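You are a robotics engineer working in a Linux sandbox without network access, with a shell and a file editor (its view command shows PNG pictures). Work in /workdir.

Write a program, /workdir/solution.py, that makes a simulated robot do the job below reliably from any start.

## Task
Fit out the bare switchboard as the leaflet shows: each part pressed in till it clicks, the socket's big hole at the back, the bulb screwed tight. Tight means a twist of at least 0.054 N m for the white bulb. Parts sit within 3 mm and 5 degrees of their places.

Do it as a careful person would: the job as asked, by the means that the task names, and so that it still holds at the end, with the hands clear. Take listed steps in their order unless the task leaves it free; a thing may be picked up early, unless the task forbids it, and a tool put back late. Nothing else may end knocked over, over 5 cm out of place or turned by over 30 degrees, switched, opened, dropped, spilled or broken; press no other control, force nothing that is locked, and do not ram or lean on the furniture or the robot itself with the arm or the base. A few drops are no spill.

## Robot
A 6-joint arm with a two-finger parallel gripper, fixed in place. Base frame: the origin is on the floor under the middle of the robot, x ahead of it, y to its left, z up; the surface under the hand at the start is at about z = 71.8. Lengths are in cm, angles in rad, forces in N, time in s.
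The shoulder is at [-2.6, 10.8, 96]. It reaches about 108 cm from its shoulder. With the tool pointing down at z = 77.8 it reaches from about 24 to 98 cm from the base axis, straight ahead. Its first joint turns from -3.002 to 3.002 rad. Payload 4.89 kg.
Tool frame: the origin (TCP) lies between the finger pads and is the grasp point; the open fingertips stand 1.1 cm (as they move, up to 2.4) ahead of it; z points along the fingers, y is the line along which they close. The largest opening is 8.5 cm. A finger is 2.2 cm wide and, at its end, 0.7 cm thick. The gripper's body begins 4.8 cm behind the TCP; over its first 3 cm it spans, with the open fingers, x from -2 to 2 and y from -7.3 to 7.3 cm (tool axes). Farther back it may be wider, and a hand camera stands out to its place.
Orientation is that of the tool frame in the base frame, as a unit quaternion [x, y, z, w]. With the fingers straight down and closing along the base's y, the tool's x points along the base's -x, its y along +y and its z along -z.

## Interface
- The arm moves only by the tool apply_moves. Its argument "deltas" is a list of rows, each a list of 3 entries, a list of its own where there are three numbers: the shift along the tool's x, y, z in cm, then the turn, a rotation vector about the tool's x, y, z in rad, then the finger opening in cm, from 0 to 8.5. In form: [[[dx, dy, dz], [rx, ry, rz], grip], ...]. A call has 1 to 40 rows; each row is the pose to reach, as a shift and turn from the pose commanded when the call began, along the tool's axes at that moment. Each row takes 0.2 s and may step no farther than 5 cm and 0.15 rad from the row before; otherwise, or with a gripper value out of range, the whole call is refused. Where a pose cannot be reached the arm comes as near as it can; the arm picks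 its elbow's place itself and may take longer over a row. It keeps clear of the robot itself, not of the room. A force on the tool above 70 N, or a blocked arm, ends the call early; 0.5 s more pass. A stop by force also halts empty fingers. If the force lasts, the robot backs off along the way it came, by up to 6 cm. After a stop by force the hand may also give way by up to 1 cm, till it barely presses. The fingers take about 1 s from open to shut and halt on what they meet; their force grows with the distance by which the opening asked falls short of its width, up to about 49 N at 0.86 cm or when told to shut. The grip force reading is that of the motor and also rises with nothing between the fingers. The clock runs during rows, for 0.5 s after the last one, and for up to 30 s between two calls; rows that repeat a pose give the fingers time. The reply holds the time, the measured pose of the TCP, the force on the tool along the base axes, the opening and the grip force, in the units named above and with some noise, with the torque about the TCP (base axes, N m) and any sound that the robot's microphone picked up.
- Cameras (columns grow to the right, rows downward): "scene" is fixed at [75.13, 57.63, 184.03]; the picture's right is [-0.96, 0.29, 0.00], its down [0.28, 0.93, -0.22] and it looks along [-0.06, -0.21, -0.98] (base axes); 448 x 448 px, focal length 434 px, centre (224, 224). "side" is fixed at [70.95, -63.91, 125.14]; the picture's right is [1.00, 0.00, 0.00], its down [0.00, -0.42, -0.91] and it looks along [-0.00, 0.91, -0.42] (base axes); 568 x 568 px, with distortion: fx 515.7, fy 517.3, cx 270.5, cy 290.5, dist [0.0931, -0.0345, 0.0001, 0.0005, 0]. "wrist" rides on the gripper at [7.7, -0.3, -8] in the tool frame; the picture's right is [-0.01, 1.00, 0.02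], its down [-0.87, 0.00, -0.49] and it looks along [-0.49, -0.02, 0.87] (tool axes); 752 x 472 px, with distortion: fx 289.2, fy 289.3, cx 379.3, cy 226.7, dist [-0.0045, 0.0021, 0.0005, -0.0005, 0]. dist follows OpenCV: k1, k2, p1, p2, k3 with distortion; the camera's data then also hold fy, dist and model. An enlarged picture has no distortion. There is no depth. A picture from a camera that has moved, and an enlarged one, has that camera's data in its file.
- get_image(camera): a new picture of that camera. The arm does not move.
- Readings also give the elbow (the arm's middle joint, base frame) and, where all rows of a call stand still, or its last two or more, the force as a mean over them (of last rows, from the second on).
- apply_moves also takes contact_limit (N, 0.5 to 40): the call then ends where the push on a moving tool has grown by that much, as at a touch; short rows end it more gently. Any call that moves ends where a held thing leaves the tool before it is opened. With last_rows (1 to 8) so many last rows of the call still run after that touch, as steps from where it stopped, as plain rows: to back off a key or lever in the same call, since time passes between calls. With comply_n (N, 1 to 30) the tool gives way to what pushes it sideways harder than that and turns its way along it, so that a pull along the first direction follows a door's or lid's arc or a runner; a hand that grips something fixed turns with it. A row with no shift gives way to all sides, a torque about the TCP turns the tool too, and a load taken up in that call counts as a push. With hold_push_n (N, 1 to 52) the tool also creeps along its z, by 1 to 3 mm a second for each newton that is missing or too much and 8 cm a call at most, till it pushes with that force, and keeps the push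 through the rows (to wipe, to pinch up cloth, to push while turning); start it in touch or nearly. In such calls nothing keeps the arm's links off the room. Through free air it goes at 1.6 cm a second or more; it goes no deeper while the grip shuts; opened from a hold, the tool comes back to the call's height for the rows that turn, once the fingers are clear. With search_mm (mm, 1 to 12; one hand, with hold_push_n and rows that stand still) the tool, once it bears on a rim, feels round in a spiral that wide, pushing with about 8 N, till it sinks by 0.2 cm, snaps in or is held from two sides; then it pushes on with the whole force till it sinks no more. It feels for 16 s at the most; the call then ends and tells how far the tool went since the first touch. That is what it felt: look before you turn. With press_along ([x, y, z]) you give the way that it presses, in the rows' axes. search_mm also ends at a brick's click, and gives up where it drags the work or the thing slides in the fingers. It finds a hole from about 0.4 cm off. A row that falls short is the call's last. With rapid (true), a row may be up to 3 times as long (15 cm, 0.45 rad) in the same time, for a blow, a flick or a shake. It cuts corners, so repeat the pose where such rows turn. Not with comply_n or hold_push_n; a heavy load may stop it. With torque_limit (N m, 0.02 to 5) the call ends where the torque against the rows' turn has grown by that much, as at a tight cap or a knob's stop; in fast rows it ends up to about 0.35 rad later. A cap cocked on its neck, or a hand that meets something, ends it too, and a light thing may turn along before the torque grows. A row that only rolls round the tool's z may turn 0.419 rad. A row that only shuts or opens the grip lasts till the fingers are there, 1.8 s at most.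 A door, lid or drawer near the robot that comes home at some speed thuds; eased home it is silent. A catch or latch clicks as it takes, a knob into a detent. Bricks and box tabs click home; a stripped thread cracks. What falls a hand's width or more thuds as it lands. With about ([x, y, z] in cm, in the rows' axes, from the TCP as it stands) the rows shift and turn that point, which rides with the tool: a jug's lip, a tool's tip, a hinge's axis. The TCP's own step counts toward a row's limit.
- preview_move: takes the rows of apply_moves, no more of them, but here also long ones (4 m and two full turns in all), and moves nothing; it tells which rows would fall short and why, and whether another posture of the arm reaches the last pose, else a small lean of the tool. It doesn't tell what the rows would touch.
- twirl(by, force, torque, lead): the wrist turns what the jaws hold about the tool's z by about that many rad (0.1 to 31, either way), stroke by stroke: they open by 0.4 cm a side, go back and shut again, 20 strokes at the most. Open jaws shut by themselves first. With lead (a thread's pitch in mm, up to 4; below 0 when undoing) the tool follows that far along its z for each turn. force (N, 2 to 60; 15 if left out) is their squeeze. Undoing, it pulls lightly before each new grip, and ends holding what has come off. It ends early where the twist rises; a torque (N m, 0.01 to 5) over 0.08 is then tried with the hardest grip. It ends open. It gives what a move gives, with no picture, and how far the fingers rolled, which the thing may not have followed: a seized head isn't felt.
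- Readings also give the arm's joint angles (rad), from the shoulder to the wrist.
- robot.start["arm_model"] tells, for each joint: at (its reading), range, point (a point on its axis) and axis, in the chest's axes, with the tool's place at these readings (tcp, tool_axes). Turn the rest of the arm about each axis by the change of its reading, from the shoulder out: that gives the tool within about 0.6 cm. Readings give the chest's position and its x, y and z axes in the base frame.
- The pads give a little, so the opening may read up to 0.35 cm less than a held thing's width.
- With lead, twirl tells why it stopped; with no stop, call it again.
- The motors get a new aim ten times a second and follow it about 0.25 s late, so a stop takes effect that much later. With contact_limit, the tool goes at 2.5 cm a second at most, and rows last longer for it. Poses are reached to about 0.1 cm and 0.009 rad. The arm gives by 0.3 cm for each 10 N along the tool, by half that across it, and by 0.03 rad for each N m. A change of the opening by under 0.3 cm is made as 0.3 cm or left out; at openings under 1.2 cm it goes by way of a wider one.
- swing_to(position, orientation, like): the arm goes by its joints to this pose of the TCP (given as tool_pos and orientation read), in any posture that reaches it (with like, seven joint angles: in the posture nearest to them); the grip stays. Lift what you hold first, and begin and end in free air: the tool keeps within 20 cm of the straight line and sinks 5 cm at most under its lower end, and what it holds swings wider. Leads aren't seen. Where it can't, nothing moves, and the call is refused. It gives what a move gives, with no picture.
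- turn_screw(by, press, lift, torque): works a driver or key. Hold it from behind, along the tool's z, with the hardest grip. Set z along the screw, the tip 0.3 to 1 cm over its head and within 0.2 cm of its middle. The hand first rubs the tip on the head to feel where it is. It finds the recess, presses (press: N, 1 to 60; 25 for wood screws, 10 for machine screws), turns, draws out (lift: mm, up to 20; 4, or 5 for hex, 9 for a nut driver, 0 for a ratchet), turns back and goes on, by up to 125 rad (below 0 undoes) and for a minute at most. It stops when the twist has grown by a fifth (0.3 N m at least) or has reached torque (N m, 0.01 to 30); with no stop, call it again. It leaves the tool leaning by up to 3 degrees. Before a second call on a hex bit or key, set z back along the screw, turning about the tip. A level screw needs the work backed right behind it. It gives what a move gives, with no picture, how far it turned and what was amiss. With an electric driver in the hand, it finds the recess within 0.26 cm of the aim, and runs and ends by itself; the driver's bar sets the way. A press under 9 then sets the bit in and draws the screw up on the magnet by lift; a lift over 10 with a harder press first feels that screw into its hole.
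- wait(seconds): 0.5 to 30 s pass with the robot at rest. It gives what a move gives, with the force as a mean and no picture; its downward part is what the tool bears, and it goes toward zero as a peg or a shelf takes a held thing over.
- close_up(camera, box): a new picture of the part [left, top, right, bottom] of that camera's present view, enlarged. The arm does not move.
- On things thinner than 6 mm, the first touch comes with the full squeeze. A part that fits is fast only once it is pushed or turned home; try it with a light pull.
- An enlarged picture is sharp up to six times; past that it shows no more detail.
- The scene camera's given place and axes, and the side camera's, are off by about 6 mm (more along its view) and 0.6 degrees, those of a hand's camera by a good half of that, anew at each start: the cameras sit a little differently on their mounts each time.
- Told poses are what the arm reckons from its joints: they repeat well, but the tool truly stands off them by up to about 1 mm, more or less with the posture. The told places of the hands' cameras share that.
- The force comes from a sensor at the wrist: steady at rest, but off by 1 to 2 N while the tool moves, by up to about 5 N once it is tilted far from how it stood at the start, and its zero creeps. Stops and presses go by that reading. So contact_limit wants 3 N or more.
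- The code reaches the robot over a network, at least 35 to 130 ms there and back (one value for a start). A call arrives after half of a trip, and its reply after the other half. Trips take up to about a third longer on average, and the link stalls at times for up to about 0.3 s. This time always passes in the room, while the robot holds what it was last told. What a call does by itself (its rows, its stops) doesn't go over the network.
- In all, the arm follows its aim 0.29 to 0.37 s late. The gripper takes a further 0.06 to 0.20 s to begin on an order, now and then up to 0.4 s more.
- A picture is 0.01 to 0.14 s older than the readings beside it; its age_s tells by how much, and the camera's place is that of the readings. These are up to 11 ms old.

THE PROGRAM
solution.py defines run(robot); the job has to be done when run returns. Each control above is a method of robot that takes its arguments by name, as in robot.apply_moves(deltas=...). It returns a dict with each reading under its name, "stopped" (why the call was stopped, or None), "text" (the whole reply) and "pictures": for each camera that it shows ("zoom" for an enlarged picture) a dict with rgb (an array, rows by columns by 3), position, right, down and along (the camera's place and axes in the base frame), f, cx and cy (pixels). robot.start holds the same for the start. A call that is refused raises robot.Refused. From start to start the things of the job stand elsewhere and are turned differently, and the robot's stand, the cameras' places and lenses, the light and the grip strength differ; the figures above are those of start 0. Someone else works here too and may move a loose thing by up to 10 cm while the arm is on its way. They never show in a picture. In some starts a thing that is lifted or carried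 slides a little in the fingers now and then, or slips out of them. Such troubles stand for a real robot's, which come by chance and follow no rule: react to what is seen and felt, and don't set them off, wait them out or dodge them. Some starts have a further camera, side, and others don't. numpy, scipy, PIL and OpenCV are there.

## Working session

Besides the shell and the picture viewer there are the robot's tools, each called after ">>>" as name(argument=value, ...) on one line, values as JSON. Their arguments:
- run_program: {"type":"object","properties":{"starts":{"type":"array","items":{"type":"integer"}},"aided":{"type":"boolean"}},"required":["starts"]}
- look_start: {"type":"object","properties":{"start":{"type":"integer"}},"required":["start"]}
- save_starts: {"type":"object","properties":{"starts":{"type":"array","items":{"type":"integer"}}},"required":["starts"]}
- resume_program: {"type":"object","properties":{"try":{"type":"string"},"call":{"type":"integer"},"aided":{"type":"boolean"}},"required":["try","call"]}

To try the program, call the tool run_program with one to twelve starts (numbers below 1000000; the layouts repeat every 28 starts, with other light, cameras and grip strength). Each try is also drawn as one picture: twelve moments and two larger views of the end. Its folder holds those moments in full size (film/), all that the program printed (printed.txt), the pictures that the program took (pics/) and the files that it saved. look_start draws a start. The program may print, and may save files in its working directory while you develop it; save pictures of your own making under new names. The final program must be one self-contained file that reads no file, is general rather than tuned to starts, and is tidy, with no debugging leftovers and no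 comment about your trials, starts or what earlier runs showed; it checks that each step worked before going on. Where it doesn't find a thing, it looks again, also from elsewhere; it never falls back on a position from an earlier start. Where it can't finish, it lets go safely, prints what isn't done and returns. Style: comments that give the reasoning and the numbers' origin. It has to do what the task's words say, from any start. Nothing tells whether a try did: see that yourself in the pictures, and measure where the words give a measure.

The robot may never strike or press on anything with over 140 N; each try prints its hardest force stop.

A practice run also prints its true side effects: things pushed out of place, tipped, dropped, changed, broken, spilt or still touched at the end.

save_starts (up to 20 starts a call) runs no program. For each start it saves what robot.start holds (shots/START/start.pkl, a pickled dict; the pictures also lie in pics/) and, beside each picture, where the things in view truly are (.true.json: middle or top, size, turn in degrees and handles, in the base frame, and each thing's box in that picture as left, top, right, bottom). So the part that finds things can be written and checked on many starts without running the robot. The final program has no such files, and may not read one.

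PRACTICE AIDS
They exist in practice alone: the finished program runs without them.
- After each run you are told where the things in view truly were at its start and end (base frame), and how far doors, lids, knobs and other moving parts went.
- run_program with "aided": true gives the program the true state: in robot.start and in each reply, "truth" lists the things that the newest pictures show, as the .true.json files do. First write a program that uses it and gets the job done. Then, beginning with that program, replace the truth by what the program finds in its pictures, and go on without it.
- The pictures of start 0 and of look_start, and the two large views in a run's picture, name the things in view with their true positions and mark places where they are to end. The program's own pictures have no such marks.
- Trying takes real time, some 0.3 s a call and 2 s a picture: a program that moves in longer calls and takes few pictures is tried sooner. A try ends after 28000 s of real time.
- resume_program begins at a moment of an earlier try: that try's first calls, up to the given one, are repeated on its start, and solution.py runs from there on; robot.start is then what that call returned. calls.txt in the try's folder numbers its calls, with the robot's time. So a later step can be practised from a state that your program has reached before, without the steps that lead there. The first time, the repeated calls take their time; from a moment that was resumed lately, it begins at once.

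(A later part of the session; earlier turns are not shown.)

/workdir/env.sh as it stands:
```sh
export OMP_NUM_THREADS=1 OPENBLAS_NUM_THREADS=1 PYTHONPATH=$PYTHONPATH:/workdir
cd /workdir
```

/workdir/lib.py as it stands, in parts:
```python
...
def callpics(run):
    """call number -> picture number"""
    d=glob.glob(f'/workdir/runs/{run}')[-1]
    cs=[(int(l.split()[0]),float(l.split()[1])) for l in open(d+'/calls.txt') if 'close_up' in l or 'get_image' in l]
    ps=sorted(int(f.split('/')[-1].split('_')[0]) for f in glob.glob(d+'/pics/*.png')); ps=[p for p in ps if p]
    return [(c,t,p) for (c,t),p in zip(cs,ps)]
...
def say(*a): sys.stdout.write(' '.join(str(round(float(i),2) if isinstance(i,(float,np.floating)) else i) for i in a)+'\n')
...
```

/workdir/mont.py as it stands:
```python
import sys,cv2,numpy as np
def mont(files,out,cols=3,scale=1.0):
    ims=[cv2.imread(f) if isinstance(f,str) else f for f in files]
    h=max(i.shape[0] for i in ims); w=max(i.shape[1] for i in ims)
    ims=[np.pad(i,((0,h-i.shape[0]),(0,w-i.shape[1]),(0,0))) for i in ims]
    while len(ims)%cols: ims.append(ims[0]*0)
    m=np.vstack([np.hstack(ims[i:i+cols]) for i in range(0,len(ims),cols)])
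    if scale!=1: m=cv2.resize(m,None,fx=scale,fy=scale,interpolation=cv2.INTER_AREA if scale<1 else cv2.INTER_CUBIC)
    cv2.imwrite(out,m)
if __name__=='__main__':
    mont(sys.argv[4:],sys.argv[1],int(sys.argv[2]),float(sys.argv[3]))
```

```bash
cd /workdir && ./lg 028_start241 "== bulb [0-9]" 50 170; cat runs/028_start241/printed.txt | head -30
```

```text
506 == bulb 808.2 105.79
510 seen [(bulb, 0.91, 76)] 1
510 plan True 2.43 [147.12 72. ] 4.13 5.33
512 last look 0.96 [-0. -0. -0.]
515 grip 4.13 4.15 17.7 [-0.05 -0.27 0.26]
516 weight -0.8
518 held 0.79 0.79 [-0.08 0.03 -0.03] [-0. 0. 0.1]
520 held 0.85 0.85 [-0.02 -0. 0.01] [0. 0. 0.]
521 board 0.57 [ 0.32 -0.09 0. ]
524 touch 1.59 [-0.02 0.01] 72.03
525 light push 1.44
533 board 0.84 [-0.21 0.13 0. ]
533 last look 0.01 [-0.1 0.02 -0.17]
533 !! Trying again: the bulb is no longer where it was.
537 board 0.83 [-0.08 -0.03 0. ]
541 seen [(bulb, 0.9, 77)] 1
541 !! Trying again: there is no way to grip the bulb.
545 board 0.84 [-0.01 -0.01 -0. ]
549 seen [(bulb, 0.89, 78)] 0
549 !! Trying again: there is no way to grip the bulb.
553 board 0.84 [0.02 0.03 0. ]
557 seen [(bulb, 0.9, 78)] 0
557 !! Trying again: there is no way to grip the bulb.
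561 board 0.83 [ 0. -0.02 0. ]
565 seen [(bulb, 0.91, 78)] 0
565 !! Trying again: there is no way to grip the bulb.
569 board 0.83 [-0.02 0. 0. ]
573 seen [(bulb, 0.89, 78)] 0
573 !! Trying again: there is no way to grip the bulb.
577 board 0.84 [-0.01 -0.01 0. ]
581 seen [(bulb, 0.87, 78)] 0
581 !! Trying again: there is no way to grip the bulb.
585 board 0.83 [0.01 0. 0. ]
589 seen [(bulb, 0.9, 78)] 0
589 !! Trying again: there is no way to grip the bulb.
593 board 0.84 [0. 0.01 0. ]
597 seen [(bulb, 0.91, 78)] 0
597 !! Trying again: there is no way to grip the bulb.
601 board 0.83 [-0. -0.01 0. ]
605 seen [(bulb, 0.92, 78)] 0
605 !! Trying again: there is no way to grip the bulb.
609 board 0.84 [-0.01 0.01 -0. ]
613 seen [(bulb, 0.86, 78)] 0
613 !! Trying again: there is no way to grip the bulb.
617 board 0.83 [0.01 0.01 0. ]
621 seen [(bulb, 0.9, 78)] 0
621 !! Trying again: there is no way to grip the bulb.
625 board 0.82 [0.03 0.01 0. ]
629 seen [(bulb, 0.88, 78)] 0
629 !! Trying again: there is no way to grip the bulb.
633 board 0.84 [-0.02 0. 0. ]
Trying again: the bulb is no longer where it was.
Trying again: there is no way to grip the bulb.
Trying again: there is no way to grip the bulb.
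Trying again: there is no way to grip the bulb.
Trying again: there is no way to grip the bulb.
Trying again: there is no way to grip the bulb.
Trying again: there is no way to grip the bulb.
Trying again: there is no way to grip the bulb.
Trying again: there is no way to grip the bulb.
Trying again: there is no way to grip the bulb.
Trying again: there is no way to grip the bulb.
Trying again: there is no way to grip the bulb.
Trying again: there is no way to grip the bulb.
Trying again: there is no way to grip the bulb.
Giving up: the bulb could not be fitted.
Not done: the bulb is not fitted.
```

```bash
cd /workdir && cat src/60_plan.py src/45_ground.py src/40_arm.py; cat lib.py showc.py
```

```text
# ------------------------------------------------------------------ choosing grasps


Grasp = collections.namedtuple("Grasp", "pose width cost")  # the tool's pose in the part's frame
Target = collections.namedtuple("Target", "pose cost slack")  # a pose for the part; how far short of it will do
Plan = collections.namedtuple("Plan", "cost frame grasp opening target")  # frame: the part's pose that the grasp is for


@functools.lru_cache(None)
def grasps(name, scale):
    """All ways to grip a part: each pair of faces, pitched about the closing axis, at many places on the pads.
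    A grasp costs less the more of the faces it covers, and the farther the part may slide without leaving the pads."""
    kind, shape, found = KINDS[name], part_shape(name, scale), []
    for rank, (axis, width, middle, size) in enumerate(kind["grips"]):
        width, y = width * scale, Y if axis is None else axis
        up = X if y is Z else Z
        square = np.column_stack([np.cross(up, y), y, -up])
        face = grid(np.linspace(-0.5, 0.5, 21), [0], np.linspace(-0.5, 0.5, 21)) * [size[0], 0, size[1]] * scale
        hand = np.vstack(hand_points(round(width + 0.2, 1)))
        hand = hand[norm(hand, axis=1) < 8]
        for pitch, aside, depth in grid(np.radians(range(-180, 180, 6)), (0, 0.4, -0.4, 0.7, -0.7),
                                        (-0.3, 0, 0.2, 0.3, 0.4, 0.6, 0.8, 1.1)):
            pads = face @ turn(Y * pitch) + [aside, 0, -depth]  # the faces, from the middle of the fingertips
            inside = np.minimum(PAD_WIDTH / 2 - abs(pads[:, 0]), -pads[:, 2])
            if inside.max() < 0.45:
                continue
            held = face[inside > 0]
            cost = (1 - min(1, norm(np.ptp(held, axis=0) * [0.4, 0, 1]) / 1.4) + 0.6 * abs(held[:, 0].mean())
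                    + 3 * (PAD_WIDTH / 2 - inside.max()) + 0.3 * abs(aside) + 0.15 * rank)
            for flip in (0,) if axis is None else (0, np.pi):
                T = (pose(square @ turn(Z * flip) @ turn(Y * pitch), middle * scale)
                     @ pose(place=(-aside, 0, depth - tip_reach(width))))
                if shape.distance(apply(T, hand)).min() > 0.03:
                    found.append(Grasp(T, width, cost))
    return found


@functools.lru_cache(None)
def flanks(name):
    """The part's axes that point up when it lies still on a side: the middle of its bulk is then over a face."""
    shape = part_shape(name, 1.0)
    hulls = [ConvexHull(corners) for corners in shape.solids]
    middle = np.average([(hull.min_bound + hull.max_bound) / 2 for hull in hulls], 0, [hull.volume for hull in hulls])
    planes = np.unique(ConvexHull(shape.corners).equations.round(4), axis=0)
    depths = -planes @ np.r_[middle, 1]
    ups = []
    for i in np.argsort(depths):
        down = planes[i, :3]
        feet = middle + depths[i] * down + np.outer((-0.06, 0.06), unit(Z - down[2] * down))
        if abs(down[2]) < 0.6 and (feet @ planes[:, :3].T + planes[:, 3]).max() < 0.002:
            ways = [-down] if KINDS[name]["folds"] else [side * norm(down[:2]) * X - down[2] * Z for side in (1, -1)]
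            ups += [way for way in ways if all(way @ up < 0.8 for up in ups)]
    return ups


def frames(part):
    """The part's pose; for a round part, that turned about its axis in steps from where its y is level."""
    if part.kind["folds"]:
        return [part.pose]
    z = part.pose[:3, 2]
    y = unit(np.cross(z, Z if abs(z[2]) < 0.99 else X))
    R = np.column_stack([np.cross(y, z), y, z])
    return [pose(R @ turn(Z * spin), part.pose[:3, 3]) for spin in np.radians(range(0, 360, 15))]


def lean(T):
    """How far a tool pose is from pointing straight down."""
    return np.arccos(np.clip(-T[..., 2, 2], -1, 1))


class Planner:
    """Weighs grasps and targets against the arm's reach and the things in the way. margin is the room
    that the hand has to spare as it grips; closing, if given, is the way along which the fingers are to close."""

    MOST_LEAN = 1.4

    def __init__(self, arm, ground, margin=0.0, closing=None):
        self.arm, self.ground, self.margin, self.closing = arm, ground, margin, closing

    def strain(self, T):
        """The cost of a posture; infinite unless the arm can also come down to it from 4 cm above."""
        arm = self.arm
        if not (arm.reaches(T) and arm.reaches(shifted(T, 4 * Z), 0.2)) or self.ground.arm_gap(arm.links(T)) < 0:
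            return np.inf
        q = arm.joints(T)
        return 0.08 * q[6] ** 2 + 8 * max(0, abs(q[6]) - 2.75) + 2 * max(0, 0.5 - q[3])

    def pick(self, T, width):
        """(cost, opening) for gripping with the tool at T: the wider the fingers can open, the better."""
        if self.ground.hand_gap(T, width) >= self.margin:
            for cost, more in ((0, 1.6), (0.25, 1.0), (1.0, 0.5)):
                if all(self.ground.hand_gap(T, width + share * more) >= self.margin for share in (1, 0.5)):
                    return cost + self.strain(T), width + max(0.4, 0.75 * more)
        return np.inf, None

    def place(self, hold, width, targets, lean_cost, worst=np.inf):
        """The (cost, target) that suits best for a part gripped with the tool at hold in its frame."""
        best = worst, None
        tools = np.reshape([target.pose for target in targets], (-1, 4, 4)) @ hold
        least = np.where(lean(tools) < self.MOST_LEAN,
                         [target.cost for target in targets] + lean_cost * lean(tools), np.inf)
        for i in np.argsort(least):
            if least[i] >= best[0]:
                break
            short = -min(self.ground.hand_gap(tools[i], width + more) for more in (0, 0.7))
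            if short <= targets[i].slack:
                cost = least[i] + self.strain(tools[i]) + (0.5 + 0.5 * short if short > 0 else 0)
                best = min(best, (cost, targets[i]), key=lambda item: item[0])
        return best if best[1] else (np.inf, None)

    def plans(self, part, poses, targets, lean_cost, worst, within=0.0):
        """For each of these poses of the part, the best Plan to bring it to one of the targets; but only those
        within so much of the cheapest. The likeliest grasps are weighed first, so that most need not be."""
        if not (poses and targets):
            return []
        options, best, placings = grasps(part.name, part.scale), {}, {}
        fingers = np.array([grasp.pose[:3, 2] for grasp in options])
        leans = np.arccos(np.clip(-np.array(poses)[:, 2, :3] @ fingers.T, -1, 1))
        first = np.where(leans < self.MOST_LEAN, [grasp.cost for grasp in options] + leans * (0.5 + leans), np.inf)
        if self.closing is not None:
            closings = np.array(poses)[:, :3, :3] @ np.array([grasp.pose[:3, 1] for grasp in options]).T
            first[abs(self.closing @ closings) < 0.7] = np.inf
        leans = np.arccos(np.clip(-fingers @ np.array([target.pose[2, :3] for target in targets]).T, -1, 1))
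        then = np.where(leans < self.MOST_LEAN, [target.cost for target in targets] + lean_cost * leans, np.inf).min(1)
        pairs = np.argwhere(first + then < worst)
        for k, i in pairs[np.argsort((first + then)[tuple(pairs.T)])]:
            grasp, bound = options[i], min(worst, best[k].cost if k in best else worst) - first[k, i] - 0.05
            if then[i] < bound:
                cost, opening = self.pick(poses[k] @ grasp.pose, grasp.width)
                if cost + then[i] < bound and i not in placings:
                    then[i], placings[i] = self.place(grasp.pose, grasp.width, targets, lean_cost, worst - first[k, i])
                if cost + then[i] < bound:
                    best[k] = Plan(first[k, i] + cost + then[i], poses[k], grasp, opening, placings[i])
                    worst = min(worst, best[k].cost + within)
        return sorted((plan for plan in best.values() if plan.cost <= worst), key=lambda plan: plan.cost)

    def plan(self, part, targets, lean_cost, worst=12.0):
        """The best Plan to bring a part from where it is to one of the targets, or None."""
        return next(iter(self.plans(part, frames(part), targets, lean_cost, worst)), None)


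# ------------------------------------------------------------------ what is in the way


class Ground:
    """The height of everything on the table, as a map. What is clear of it can also be reached from above."""

    CELL, HALF = 0.15, 480

    def __init__(self, middle, solids, known):
        """solids are the corners of convex things; known are points round the part of the counter that was seen."""
        self.origin = middle[:2] - self.HALF * self.CELL
        outside = np.ones((2 * self.HALF,) * 2, np.uint8)
        cv2.fillConvexPoly(outside, cv2.convexHull(self.cells(known, clip=False).astype(np.int32)), 0)
        # Behind the work stand jars and a stove, which are not mapped: the ground there is taken to rise steeply.
        beyond = cv2.distanceTransform(outside, cv2.DIST_L2, 3) * self.CELL
        self.exact = (middle[2] + np.clip(2.5 * (beyond - 3), 0, 12.5)).astype(np.float32)
        for corners in solids:
            self.add(corners)
        self.tight = cv2.dilate(self.exact, np.ones((3, 3)))  # grown sideways by 1.5 mm
        self.wide = cv2.dilate(self.exact, cv2.getStructuringElement(cv2.MORPH_ELLIPSE, (11, 11)))  # by 7.5 mm
        self.roomy = cv2.dilate(self.wide, np.ones((19, 19)))  # by over 2 cm, as fast moves cut corners

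    def cells(self, points, clip=True):
        cells = np.rint((points[..., :2] - self.origin) / self.CELL).astype(int)
        return np.clip(cells, 0, 2 * self.HALF - 1) if clip else cells

    def add(self, corners):
        planes = np.unique(ConvexHull(corners).equations.round(5), axis=0)
        (x0, y0), (x1, y1) = self.cells(corners).min(0), self.cells(corners).max(0) + 1
        flat = np.dstack(np.meshgrid(np.arange(x0, x1), np.arange(y0, y1))) * self.CELL + self.origin
        up = planes[:, 2] >= 0
        bound = -(flat @ planes[:, :2].T + planes[:, 3]) / np.where(up, np.maximum(planes[:, 2], 1e-7), planes[:, 2])
        top, bottom = bound[..., up].min(2), bound[..., ~up].max(2)
        window = self.exact[y0:y1, x0:x1]
        window[...] = np.where(top >= bottom, np.maximum(window, top), window)

    def level(self, points):
        return points[..., 2] - self.gaps(points, self.exact)

    def gaps(self, points, heights):
        cells = self.cells(points)
        return points[..., 2] - heights[cells[..., 1], cells[..., 0]]

    def hand_gap(self, T, opening):
        """How far the hand could sink before it comes too near to something; the fingers may come nearer."""
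        fingers, rest = hand_points(round(opening, 1))
        return min(self.gaps(apply(T, fingers), self.tight).min() - 0.1,
                   self.gaps(apply(T, rest), self.wide).min() - 0.35)

    def arm_gap(self, links):
        skin = links[:, None] + 6 * unit(grid((-1, 0, 1), (-1, 0, 1), (-1, 0)))
        return self.gaps(skin, self.wide).min()


# ------------------------------------------------------------------ the arm


class Arm:
    """Absolute moves on top of the robot's relative rows, and the kinematics of its elbow-up posture."""

    ROW_SHIFT, ROW_TURN = 4.5, 0.135  # a row may step 5 cm and 0.15 rad

    def __init__(self, robot):
        self.robot, self.state, self.opening = robot, robot.start, WIDE_OPEN
        self.aim, self.zero, self.clicks = self.pose, np.zeros(3), 0
        self.pops = []  # where the hand was when a part was heard to come out of its catch
        model = robot.start["arm_model"]
        point, axis = np.array(model["point"]), np.array(model["axis"])
        self.base = point[0] + robot.start["chest position"]
        self.limits = np.array(model["range"]) + [0.06, -0.06]
        self.limits[1, 0] = -0.2  # leaning back any farther, the upper arm can meet the mast on the stand
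        self.limits[2] = 0  # the readings list a joint that this arm lacks
        self.upper, self.fore = (norm(np.cross(point[i + 1] - point[i], axis[1])) for i in (2, 3))
        self.aside = (point[5] - point[0]) @ axis[1]
        self.wrist = abs((point[6] - point[5]) @ axis[5])
        self.hand = (model["tcp"] - point[5]) @ axis[6]

    @property
    def pose(self):
        return pose(Rotation.from_quat(self.state["orientation"]).as_matrix(), self.state["tool_pos"])

    @property
    def width(self):
        return self.state["grip_width"]

    @property
    def force(self):
        return np.array(self.state.get("mean force", self.state["contact_force"])) - self.zero

    def tare(self):
        """The force's zero creeps, and changes with the tool's tilt; call this at rest in free air."""
        self.zero = self.zero + self.force

    def joints(self, T):
        """The joint angles for a tool pose, or for the nearest one if it lies too far."""
        wrist = T[:3, 3] - self.hand * T[:3, 2] - self.base
        pan = heading(wrist) - np.arcsin(min(1, self.aside / norm(wrist[:2])))
        out, side = np.array([np.cos(pan), np.sin(pan), 0]), np.array([-np.sin(pan), np.cos(pan), 0])
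        link = unit(np.cross(T[:3, 2], side))
        far, up = (wrist - self.wrist * link) @ out, (wrist - self.wrist * link)[2]
        cosine = (far ** 2 + up ** 2 - self.upper ** 2 - self.fore ** 2) / (2 * self.upper * self.fore)
        bend = np.arccos(np.clip(cosine, -1, 1))
        lift = np.arctan2(far, up) - np.arctan2(self.fore * np.sin(bend), self.upper + self.fore * np.cos(bend))
        return np.array([pan, lift, 0, bend, lift + bend + np.arctan2(link[2], link @ out),
                         np.arccos(np.clip(T[:3, 2] @ side, -1, 1)), np.arctan2(link @ T[:3, 1], -link @ T[:3, 0])])

    def reaches(self, T, least_bend=0.3, leeway=0.0):
        """Whether the arm can work at a tool pose. An elbow bent by less than 0.3 rad gains under 1 cm of reach and
        follows poorly; with the hand near the wrist's own axis, small turns of the tool need large ones of joints."""
        q, (low, high) = self.joints(T), self.limits.T
        return (((low - leeway <= q) & (q <= high + leeway)).all()
                and q[3] > least_bend and np.sin(q[5]) > 0.45 - 4 * leeway)

    def passes(self, T):
        """The same with some leeway, so that a pose at the very limit can always be left again."""
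        return self.reaches(T, 0.15, 0.04)

    def orientation(self, q):
        out, side = np.array([np.cos(q[0]), np.sin(q[0]), 0]), np.array([-np.sin(q[0]), np.cos(q[0]), 0])
        rise = q[4] - q[1] - q[3]
        link = np.cos(rise) * out + np.sin(rise) * Z
        z = np.cross(side, link) * np.sin(q[5]) + side * np.cos(q[5])
        return np.column_stack([-link, np.cross(link, z), z]) @ turn(Z * q[6])

    def links(self, T):
        """Points along the axes of the wrist and the forearm, which are all within 6 cm of their axes."""
        q = self.joints(T)
        out, side = np.array([np.cos(q[0]), np.sin(q[0]), 0]), np.array([-np.sin(q[0]), np.cos(q[0]), 0])
        third = T[:3, 3] - self.hand * T[:3, 2]
        second = third - self.wrist * unit(np.cross(T[:3, 2], side))
        first = second - self.aside * side
        elbow = self.base + self.upper * (np.sin(q[1]) * out + np.cos(q[1]) * Z)
        return np.vstack([np.linspace(a, b, n)
                          for a, b, n in ((third, second, 3), (second, first, 4), (first, elbow, 8))])

    def line(self, A, B, step=ROW_SHIFT):
        """Rows from A to B: the TCP goes straight, and the tool turns the way that its joints allow."""
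        qa, qb = self.joints(A), self.joints(B)
        turns = [self.orientation(q) for q in np.linspace(qa, qb, 9)]
        angle = 8 * max(norm(turn_vector(a.T @ b)) for a, b in zip(turns, turns[1:]))
        n = int(max(norm(B[:3, 3] - A[:3, 3]) / step, angle / self.ROW_TURN)) + 1
        return [pose(self.orientation(qa + (qb - qa) * t), A[:3, 3] + (B - A)[:3, 3] * t)
                for t in np.arange(1, n) / n] + [B]

    def call(self, name, **arguments):
        self.state = getattr(self.robot, name)(**arguments)
        if "out of reach" in self.state["text"] and not self.state["stopped"]:
            self.state["stopped"] = "out of reach"
        self.aim = self.pose
        sounds = " ".join(line for line in self.state["text"].splitlines() if line.startswith("heard"))
        if "snap" in sounds or "click" in sounds:
            self.clicks += 1
            self.pops = [place for place in self.pops if norm((place - self.aim[:3, 3])[:2]) > 3.5]
        if "pop" in sounds:
            self.pops.append(self.aim[:3, 3])
        if sounds: note("   ", sounds, self.state["time"])  # DEV
        return self.state

    def follow(self, poses, **options):
        """Go through the poses. Returns why the robot stopped, or None."""
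        for i in range(0, len(poses), 22):  # 22 rows turn by less than pi, so their rotation vectors stay smooth
            start, goal = self.aim, poses[i:i + 22][-1]
            steps = [inverse(start) @ T for T in poses[i:i + 22]]
            rows = [[T[:3, 3].round(4).tolist(), turn_vector(T).round(5).tolist(), self.opening] for T in steps]
            if self.call("apply_moves", deltas=rows, **options)["stopped"] or "hold_push_n" in options:
                break
            # Rows count from the pose last commanded, which is not told. Unloaded, the tool stays within a
            # millimetre of it, so the measured pose slowly corrects the one reckoned here.
            off = np.r_[turn_vector(self.pose @ inverse(goal)), (self.pose - goal)[:3, 3]]
            share = 0 if norm(self.force) > 4 else 1 if norm(off[3:]) > 0.25 or norm(off[:3]) > 0.025 else 0.2
            self.aim = shifted(turned(goal, share * off[:3], goal[:3, 3]), share * off[3:])
        return self.state["stopped"]

    def move(self, T, step=ROW_SHIFT, **options):
        return self.follow(self.line(self.aim, T, step), **options)

    def stay(self, rows=2, **options):
        return self.follow([self.aim] * rows, **options)

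    def jaws(self, opening):
        self.opening = float(np.clip(opening, 0, WIDE_OPEN))
        self.stay()

    def rise(self, height, step=2.0):
        """Go straight up; at full stretch, come a little nearer to the robot on the way."""
        inward = unit((self.base - self.aim[:3, 3]) * [1, 1, 0])
        goals = [shifted(self.aim, height * Z + back * inward) for back in (0, 0.3, 0.6, 1.2, 2.5)]
        return self.move(next((T for T in goals if self.joints(T)[3] > 0.15), goals[-1]), step)

    def push(self, force, relieve=False, **options):
        """Press straight down, whichever way the tool leans. Under that load the arm also bends sideways and
        jams the part; to relieve that, the tool gives way by the 0.15 mm that each newton across it stands for."""
        if tilt(self.aim) < np.pi - 0.05:
            options["press_along"] = (-self.aim[2, :3]).round(4).tolist()
        return self.follow([shifted(self.aim, relieve * self.force * [0.015, 0.015, 0])] * 5,
                           hold_push_n=force, **options)

    def ease(self):
        """Take the load off after a push: the arm is wound up by 1 cm for each 20 N."""
        for _ in range(5):
            if abs(self.force[2]) < 2.5:
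                break
            self.follow([shifted(self.aim, Z * self.force[2] / 24)] * 3)
        self.aim = self.pose


import glob,pickle,sys,time,json
for _f in sorted(glob.glob('/workdir/src/*.py')): exec(compile(open(_f).read(),_f,'exec'))
from mont import mont
from tr import truth,true_scale
np.set_printoptions(precision=2,suppress=True,linewidth=200)
cv2.setNumThreads(1)
TN={'three-pin module':'socket','china fuse base':'fuse base','fan regulator':'regulator','china fuse carrier':'fuse carrier','regulator knob':'knob','blue adaptor':'adaptor','white bulb':'bulb'}
def draw(sh,T,v,im=None,col=(0,255,0)):
    im=v.rgb[...,::-1].copy() if im is None else im
    idx,_=sh.edges_seen(apply(inverse(T),v.eye)); d=sh.tangent[idx]*sh.length[idx,None]*.3
    for a,b in zip(v.project(apply(T,sh.point[idx]-d)),v.project(apply(T,sh.point[idx]+d))): cv2.line(im,tuple((a*16).astype(int)),tuple((b*16).astype(int)),col,1,cv2.LINE_AA,4)
    return im
class Fake:
    def __init__(s,start): s.start=start
def shot(s): return pickle.load(open(f'/workdir/shots/{s}/start.pkl','rb'))
def load(run):
    d=pickle.load(open(glob.glob(f'/workdir/runs/{run}')[-1]+'/data.pkl','rb'))
    for p in d['pics']: p['rgb']=cv2.imdecode(p['rgb'],1)
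    return d
def hview(d,i):
    p=d['pics'][i]; v=View(p,d['mount']); tool=v.told@inverse(d['bracket'])
    for lo,hi in hand_boxes(np.clip(p['grip'],0,8.5))[:12]: v.cover(apply(tool,grid(*zip(lo-.08,hi+.08))))
    return v
def shade(v): return (v.rgb[...,::-1]*(.55+.45*v.free[...,None])+(1-v.free[...,None])*[60,0,0]).astype('u1').copy()
def rpic(run,n):
    f=glob.glob(f'/workdir/runs/{run}/pics/{n:03d}_*.png')[-1]; p=json.load(open(f[:-3]+'json')); p['rgb']=cv2.imread(f)[...,::-1]; return p
def callpics(run):
    """call number -> picture number"""
    d=glob.glob(f'/workdir/runs/{run}')[-1]
    cs=[(int(l.split()[0]),float(l.split()[1])) for l in open(d+'/calls.txt') if 'close_up' in l or 'get_image' in l]
    ps=sorted(int(f.split('/')[-1].split('_')[0]) for f in glob.glob(d+'/pics/*.png')); ps=[p for p in ps if p]
    return [(c,t,p) for (c,t),p in zip(cs,ps)]
import re
def rig(run):
    d=glob.glob(f'/workdir/runs/{run}')[-1]; s=shot(int(run.split('start')[1])); a=Arm(Fake(s)); br=inverse(a.pose)@camera_pose(s['pictures']['wrist'])
    L=open(d+'/printed.txt').read(); x=np.array(re.findall(r'calibration \[(.*?)\]',L)[-1].split(),float); t=float(re.search(r'touch (\S+)',L).group(1))
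    return br,shifted(pose(turn(x[4:7]),x[7:10]),-t*br[2,:3])
def snaps(run): return pickle.load(open(f'/workdir/runs/{run}/snaps.pkl','rb'))
def jobat(run,call):
    d=snaps(run)[call]; j=Job.__new__(Job); j.arm=Arm(Fake(shot(0))); j.eyes=Eyes.__new__(Eyes); j.eyes.bracket=d['bracket']; j.eyes.arm=j.arm; restore(j,d); j.arm.state=dict(j.arm.state,grip_width=d['width']); return j
def viewat(run,call):
    return jobat(run,call).eyes.from_hand(rpic(run,[p for c,t,p in callpics(run) if c==call][0]))
def say(*a): sys.stdout.write(' '.join(str(round(float(i),2) if isinstance(i,(float,np.floating)) else i) for i in a)+'\n')
def reinspect(run,calls,radius=11,lost=None):
    """replay an inspect; returns job, views, found"""
    j=jobat(run,calls[0]); vs=[viewat(run,c) for c in calls]; it=iter(vs); j.look=lambda *a,**k:next(it)
    return j,vs,j.inspect(vs[0].on_level(vs[0].size/2,j.table+2),radius,lost)
def crop(im,v,p,r=4):
    c=v.project(p); h=r*v.density(p); M=np.array([[200/h,0,200-c[0]*200/h],[0,200/h,200-c[1]*200/h]]); return cv2.warpAffine(im,M,(400,400),flags=cv2.INTER_CUBIC)
"""showc.py cols scale run:call,call ... """
from lib import *
ims=[]
for a in sys.argv[3:]:
    run,cs=a.split(':'); m={c:p for c,t,p in callpics(run)}
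    for c in cs.split(','):
        im=rpic(run,m[int(c)])['rgb'][...,::-1].copy(); cv2.putText(im,f'{run} c{c}',(5,30),0,1,(0,255,255),2); ims.append(im)
mont(ims,'v/a.png',int(sys.argv[1]),float(sys.argv[2]))
```

```bash
cd /workdir && . ./env.sh && sed -n 515,535p runs/028_start241/calls.txt | cut -c1-220; python3 - <<'E'
from lib import *
say([x for x in callpics('028_start241') if 508<x[0]<545])
E
cat src/20_parts.py
```

```text
515 821.4 s apply_moves
516 822.9 s apply_moves
517 824.2 s apply_moves
518 824.2 s close_up
519 829.0 s apply_moves
520 829.1 s close_up
521 829.2 s close_up
522 831.0 s apply_moves
523 832.0 s apply_moves
524 833.5 s apply_moves
525 835.2 s apply_moves
526 836.9 s apply_moves
527 838.1 s apply_moves
528 839.4 s apply_moves
529 840.7 s apply_moves
530 841.8 s apply_moves
531 845.5 s apply_moves
532 846.6 s apply_moves
533 846.7 s close_up
534 847.9 s apply_moves
535 849.0 s apply_moves
[(510, 812.6, 559), (512, 815.7, 561), (518, 824.2, 567), (520, 829.1, 569), (521, 829.2, 570), (533, 846.7, 583), (537, 851.8, 587), (539, 853.5, 589), (541, 855.3, 591)]
# ------------------------------------------------------------------ the parts
# All sizes were measured by fitting these models to close pictures. They hold for a board 26 cm long;
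# the whole kit comes larger or smaller by one factor, which is measured on the board at the start.
# A part's frame has its origin in the middle of its foot and z up. The board's frame has its origin in
# the middle of its top, x to the right and y to the back, as in the leaflet's view from above.


def switch_solids(width, rocker_colour):
    return [("dark", box(width - 0.43, 4.17, 0, 1.4)), ("white", box(width, 4.6, 1.4, 2.2)),
            (rocker_colour, rounded(box(width - 1.32, 2.68, 2.2, 2.71), 0.15))]


def adaptor_body():
    corners = [(side * x, y) for side in (1, -1) for x, y in ((0.55, 1.39), (1.11, -1.09))]
    return np.vstack([rod(r, z0, z1, x, y, 16)
                      for x, y in corners for r, z0, z1 in ((0.71, 1.53, 3.46), (0.61, 1.41, 3.58))])


def bulb_glass():
    rings = [circle(2.26 * np.cos(a), 4.99 + 2.26 * np.sin(a), n=16) for a in np.radians(range(-20, 90, 20))]
    return np.vstack([circle(1.2, 1.78, n=16)] + rings)


PINS = ((0, 1.28, 0.36), (0.95, -0.94, 0.26), (-0.95, -0.94, 0.26))  # x, y, radius; the big one is at the back


def grip(axis, width, z0, z1, length=0.0, y=0.0):
    """Two faces to grip: the closing axis (None: any way across a round part), their distance, middle and size."""
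    return axis, width, np.array([0, y, (z0 + z1) / 2]), np.array([length, z1 - z0])


# folds: in how many turns about z the part looks the same (0: round). depth: how far it sinks into its seat.
# press: (closing axis, opening, z) at which the fingertips bear evenly on its top, clear of rockers and shafts.
# blob: the colours that give it away. rests: its axes that usually point up. twins: turns that hardly show.
KINDS = {
    "bulb holder": dict(
        solids=[("dark", rod(1.9, 0, 1.4)), ("white", rod(2.51, 1.4, 2.2)), ("brass", rod(1.56, 2.5, 4.1))],
        marks=[("bore", circle(1.12, 4.1))],
        grips=[grip(None, 3.1, 2.5, 4.1), grip(None, 5.0, 1.4, 2.2)],
        folds=0, depth=1.4, press=(None, 1.9, 4.1), blob=["bright"], rests=[Z]),
    "socket": dict(
        solids=[("dark", box(4.57, 4.57, 0, 1.4)), ("white", box(5, 5, 1.4, 3))],
        marks=[("hole", circle(r + 0.02, 3, x, y, 12)) for x, y, r in PINS],
        grips=[grip(X, 5.0, 1.4, 3.0, 5.0), grip(Y, 5.0, 1.4, 3.0, 5.0)],
        folds=1, depth=1.4, press=(None, 0, 3.0), blob=["bright"], rests=[Z], twins=(90, 180, 270)),
    "fuse base": dict(
        solids=[("white", box(2.58, 4.78, 0, 1.4)), ("white", box(3, 5.2, 1.4, 2.6))],
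        marks=[("hole", oblong(1.05, 0.35, 2.6, 0, y)) for y in (1.4, -1.4)],
        grips=[grip(X, 3.0, 1.4, 2.6, 5.2), grip(Y, 5.2, 1.4, 2.6, 3.0)],
        folds=2, depth=1.4, press=(None, 0, 2.6), blob=["bright"], rests=[Z]),
    "pilot lamp": dict(
        solids=[("dark", np.vstack([circle(0.7, 0), rod(0.8, 0.1, 1.4)])),
                ("orange", np.vstack([rod(1.05, 1.4, 2.5), circle(0.7, 2.9)]))],
        marks=[("crease", circle(0.7, 2.9))],
        grips=[grip(None, 2.1, 1.4, 2.5), grip(Z, 2.9, 0.95, 1.95, 1.0)],
        folds=0, depth=1.4, press=(None, 0, 2.9), blob=["orange"], rests=[Z, X, -Z]),
    "white switch": dict(
        solids=switch_solids(2.6, "white"), marks=[],
        grips=[grip(X, 2.6, 1.4, 2.2, 4.6), grip(Y, 4.6, 1.4, 2.2, 2.6)],
        folds=2, depth=1.4, press=(Y, 3.6, 2.2), blob=["bright"], rests=[Z]),
    "regulator": dict(
        solids=[("dark", box(4.17, 4.17, 0, 1.4)), ("white", box(4.6, 4.6, 1.4, 2.35)),
                ("steel", np.vstack([rod(0.3, 2.35, 3.2, n=12), circle(0.2, 3.35, n=12)]))],
        marks=[("hole", circle(0.1, 2.37, x, y, 8)) for x, y, _ in circle(1.86, 0, n=8)],
        grips=[grip(X, 4.6, 1.4, 2.35, 4.6), grip(Y, 4.6, 1.4, 2.35, 4.6)],
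        folds=4, depth=1.4, press=(None, 1.4, 2.35), blob=["bright"], rests=[Z]),
    "red switch": dict(
        solids=switch_solids(3.0, "red"), marks=[],
        grips=[grip(X, 3.0, 1.4, 2.2, 4.6), grip(Y, 4.6, 1.4, 2.2, 3.0)],
        folds=2, depth=1.4, press=(Y, 3.6, 2.2), blob=["red", "bright"], rests=[Z]),
    "fuse carrier": dict(
        solids=[("white", box(2.39, 4.79, 1, 1.75)), ("white", rounded(box(0.87, 3.5, 1.75, 2.94), 0.25))]
        + [("brass", box(0.97, 0.28, 0, 1, 0, y)) for y in (1.4, -1.4)], marks=[],
        grips=[grip(X, 1.4, 1.75, 3.0, 3.5), grip(Y, 4.8, 1.0, 1.75, 2.4), grip(Y, 4.0, 1.75, 3.0, 0.9)],
        folds=2, depth=1.0, press=(None, 0, 3.2), blob=["bright"], rests=[Z, X - 0.36 * Z]),
    "knob": dict(
        solids=[("dark", np.vstack([rod(1.4, 0, 1.03), circle(1.32, 1.75), circle(1.2, 1.9)]))],
        marks=[("hole", circle(0.33, 0, n=12)[::-1])],
        grips=[grip(None, 2.78, 0.0, 1.5)],
        folds=0, depth=0.95, press=(None, 0, 1.9), blob=["dark"], rests=[Z, -Z]),
    "adaptor": dict(
        solids=[("blue", adaptor_body())] + [("brass", rod(r, 0, 1.41, x, y, 12)) for x, y, r in PINS], marks=[],
        grips=[grip(Y, 3.9, 1.5, 3.45, 1.1, 0.15), grip(X, 3.64, 1.5, 3.45, 0, -1.09)],
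        folds=1, depth=1.4, press=(None, 0, 3.58), blob=["blue"], rests=[Z, X, -X, Y], twins=(80, 120, 180, 240, 280)),
    "bulb": dict(
        solids=[("steel", np.vstack([circle(0.88, 0), rod(1.09, 0.2, 1.78)])), ("white", bulb_glass())], marks=[],
        grips=[grip(None, 4.45, 4.95, 5.05)],
        folds=0, depth=1.6, press=None, blob=["bright"], rests=[Z, X + 0.25 * Z]),
}
TUMBLED = {0: [X, -Z], 1: [X, -X, Y, -Y, -Z], 2: [X, Y, -Z], 4: [X, -Z]}  # other rests, by the number of folds
SURE, LIKELY = 0.74, 0.57  # likeness of a part that is beyond doubt, and the least that counts

# The leaflet's steps 2 to 7 in their order: the part, and where its foot ends in the board's frame.
STEPS = [("bulb holder", (-8.5, 3.4, -1.4)), ("socket", (8.5, 3.4, -1.4)),
         ("fuse base", (-2, 3.4, -1.4)), ("pilot lamp", (2.6, 3.4, -1.4)),
         ("white switch", (-10, -4, -1.4)), ("white switch", (-5.2, -4, -1.4)),
         ("regulator", (1.5, -4, -1.4)), ("red switch", (8.5, -4, -1.4)),
         ("fuse carrier", (-2, 3.4, 0.2)), ("knob", (1.5, -4, 1.0)),
         ("adaptor", (8.5, 3.4, 0.2)), ("bulb", (-8.5, 3.4, 1.18))]
SHORT_CATCH = ("white switch", "red switch", "knob")  # these jump by 1 mm as they click in, the others by 4
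GOES_ON = {"fuse carrier": "fuse base", "knob": "regulator", "adaptor": "socket", "bulb": "bulb holder"}

ROUGH_TABLE = 71.8  # as the task tells it, good to about 1 cm; only the first search starts from it
SIZES = (0.94, 1.0, 1.06)  # the kit's sizes that this search tries
BOARD_HEIGHT = 4.0
BOARD_SOLIDS = [("wood", box(26, 16, -3.6, 0))]  # it stands on feet
BOARD_HOLES = [circle(1.93, 0, -8.5, 3.4), oblong(4.64, 4.64, 0, 8.5, 3.4), oblong(2.64, 4.84, 0, -2, 3.4),
               circle(0.82, 0, 2.6, 3.4), oblong(2.24, 4.24, 0, -10, -4), oblong(2.24, 4.24, 0, -5.2, -4),
               oblong(4.24, 4.24, 0, 1.5, -4), oblong(2.64, 4.24, 0, 8.5, -4)]
BOARD_MARKS = [("hole", hole) for hole in BOARD_HOLES] + [
    ("screw", circle(0.317, 0, x, y, 8)) for x, y, _ in oblong(24.4, 14.4, 0)]

# The wooden tray that the parts come on, with a raised rack along its back; its origin is on the table.
TRAY_TOP = 0.85
TRAY_SOLIDS = [("wood", box(31, 22, 0, TRAY_TOP)), ("wood", box(22, 7, TRAY_TOP, 1.75, 3.7, 7))]
RACK_HOLES = np.array([[x, 7, 0] for x in (-4.3, 3.8, 11.4)])
TRAY_OUTLINES = [oblong(31, 22, 0), oblong(22, 7, 0, 3.7, 7)]

# The leaflet is a card that leans back over a foot plate; its origin is the middle of its lower edge.
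LEAFLET_CARD = np.array([[x, y + back, z] for x in (-20, 20) for y, z in ((0, 0), (12.8, 27.2)) for back in (0, 0.15)])
LEAFLET_BULK = np.vstack([LEAFLET_CARD * [1.02, 1, 1.01] - 0.4 * Y,
                          oblong(40, 13, 0, 0, 6.5), oblong(26, 18.4, 0, 0, 9.2)])
LEAFLET_FOOT = box(40, 18.4, 0, 0.3, 0, 9.2)

# ------------------------------------------------------------------ the hand's shape

PAD_WIDTH, PAD_THICKNESS, PAD_LENGTH = 2.2, 0.75, 3.75
WIDE_OPEN = 8.5


def tip_reach(opening):
    """How far the fingertips stand ahead of the TCP: each pad swings on a link 5.75 cm long."""
    return np.sqrt(5.75 ** 2 - (opening / 2 - 0.57) ** 2) - 3.32


def hand_boxes(opening):
    """Boxes (low corner, high corner) round the hand in the tool frame, read off side views of it.
    The first four are the fingers."""
    y, tip = opening / 2, tip_reach(opening)
    paired = [(1.1, y, y + PAD_THICKNESS, tip - PAD_LENGTH, tip), (0.75, y + 0.7, y + 1.4, tip - 4.3, tip - 0.55),
              (1.45, y + 0.1, y + 1.8, tip - 5.3, tip - 3.7), (1.95, y, y + 3.4, -6, tip - 4.3),
              (1.95, 0, 7.3, -10, -4.8), (1.3, y + 1.5, min(7.5, y + 4.8), -5, tip - 5.5)]
    boxes = [[(-x, *ends[:1], z0), (x, *ends[1:], z1)]
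             for x, y0, y1, z0, z1 in paired for ends in ((y0, y1), (-y1, -y0))]
    return np.array(boxes + [[(-3.9, -3.9, -29), (3.9, 3.9, -10)], [(-5.5, -1.5, -12.2), (-3, 1.5, -8.1)],
                             [(3, -2.1, -12.8), (10.2, 2.1, -7.4)]])


@functools.lru_cache(None)
def hand_points(opening):
    """Points all over the fingers, and points all over the rest of the hand."""
    def skin(low, high, spacing):
        points = grid(*[np.linspace(a, b, int((b - a) / spacing) + 2) for a, b in zip(low, high)])
        return points[((points == low) | (points == high)).any(1)]
    boxes = hand_boxes(opening)
    return np.vstack([skin(*b, 0.4) for b in boxes[:4]]), np.vstack([skin(*b, 1.3) for b in boxes[4:]])
```

```bash
cd /workdir && . ./env.sh && python3 showc.py 3 0.6 028_start241:510,520,521,533,537,541
```

```text
(no output)
```

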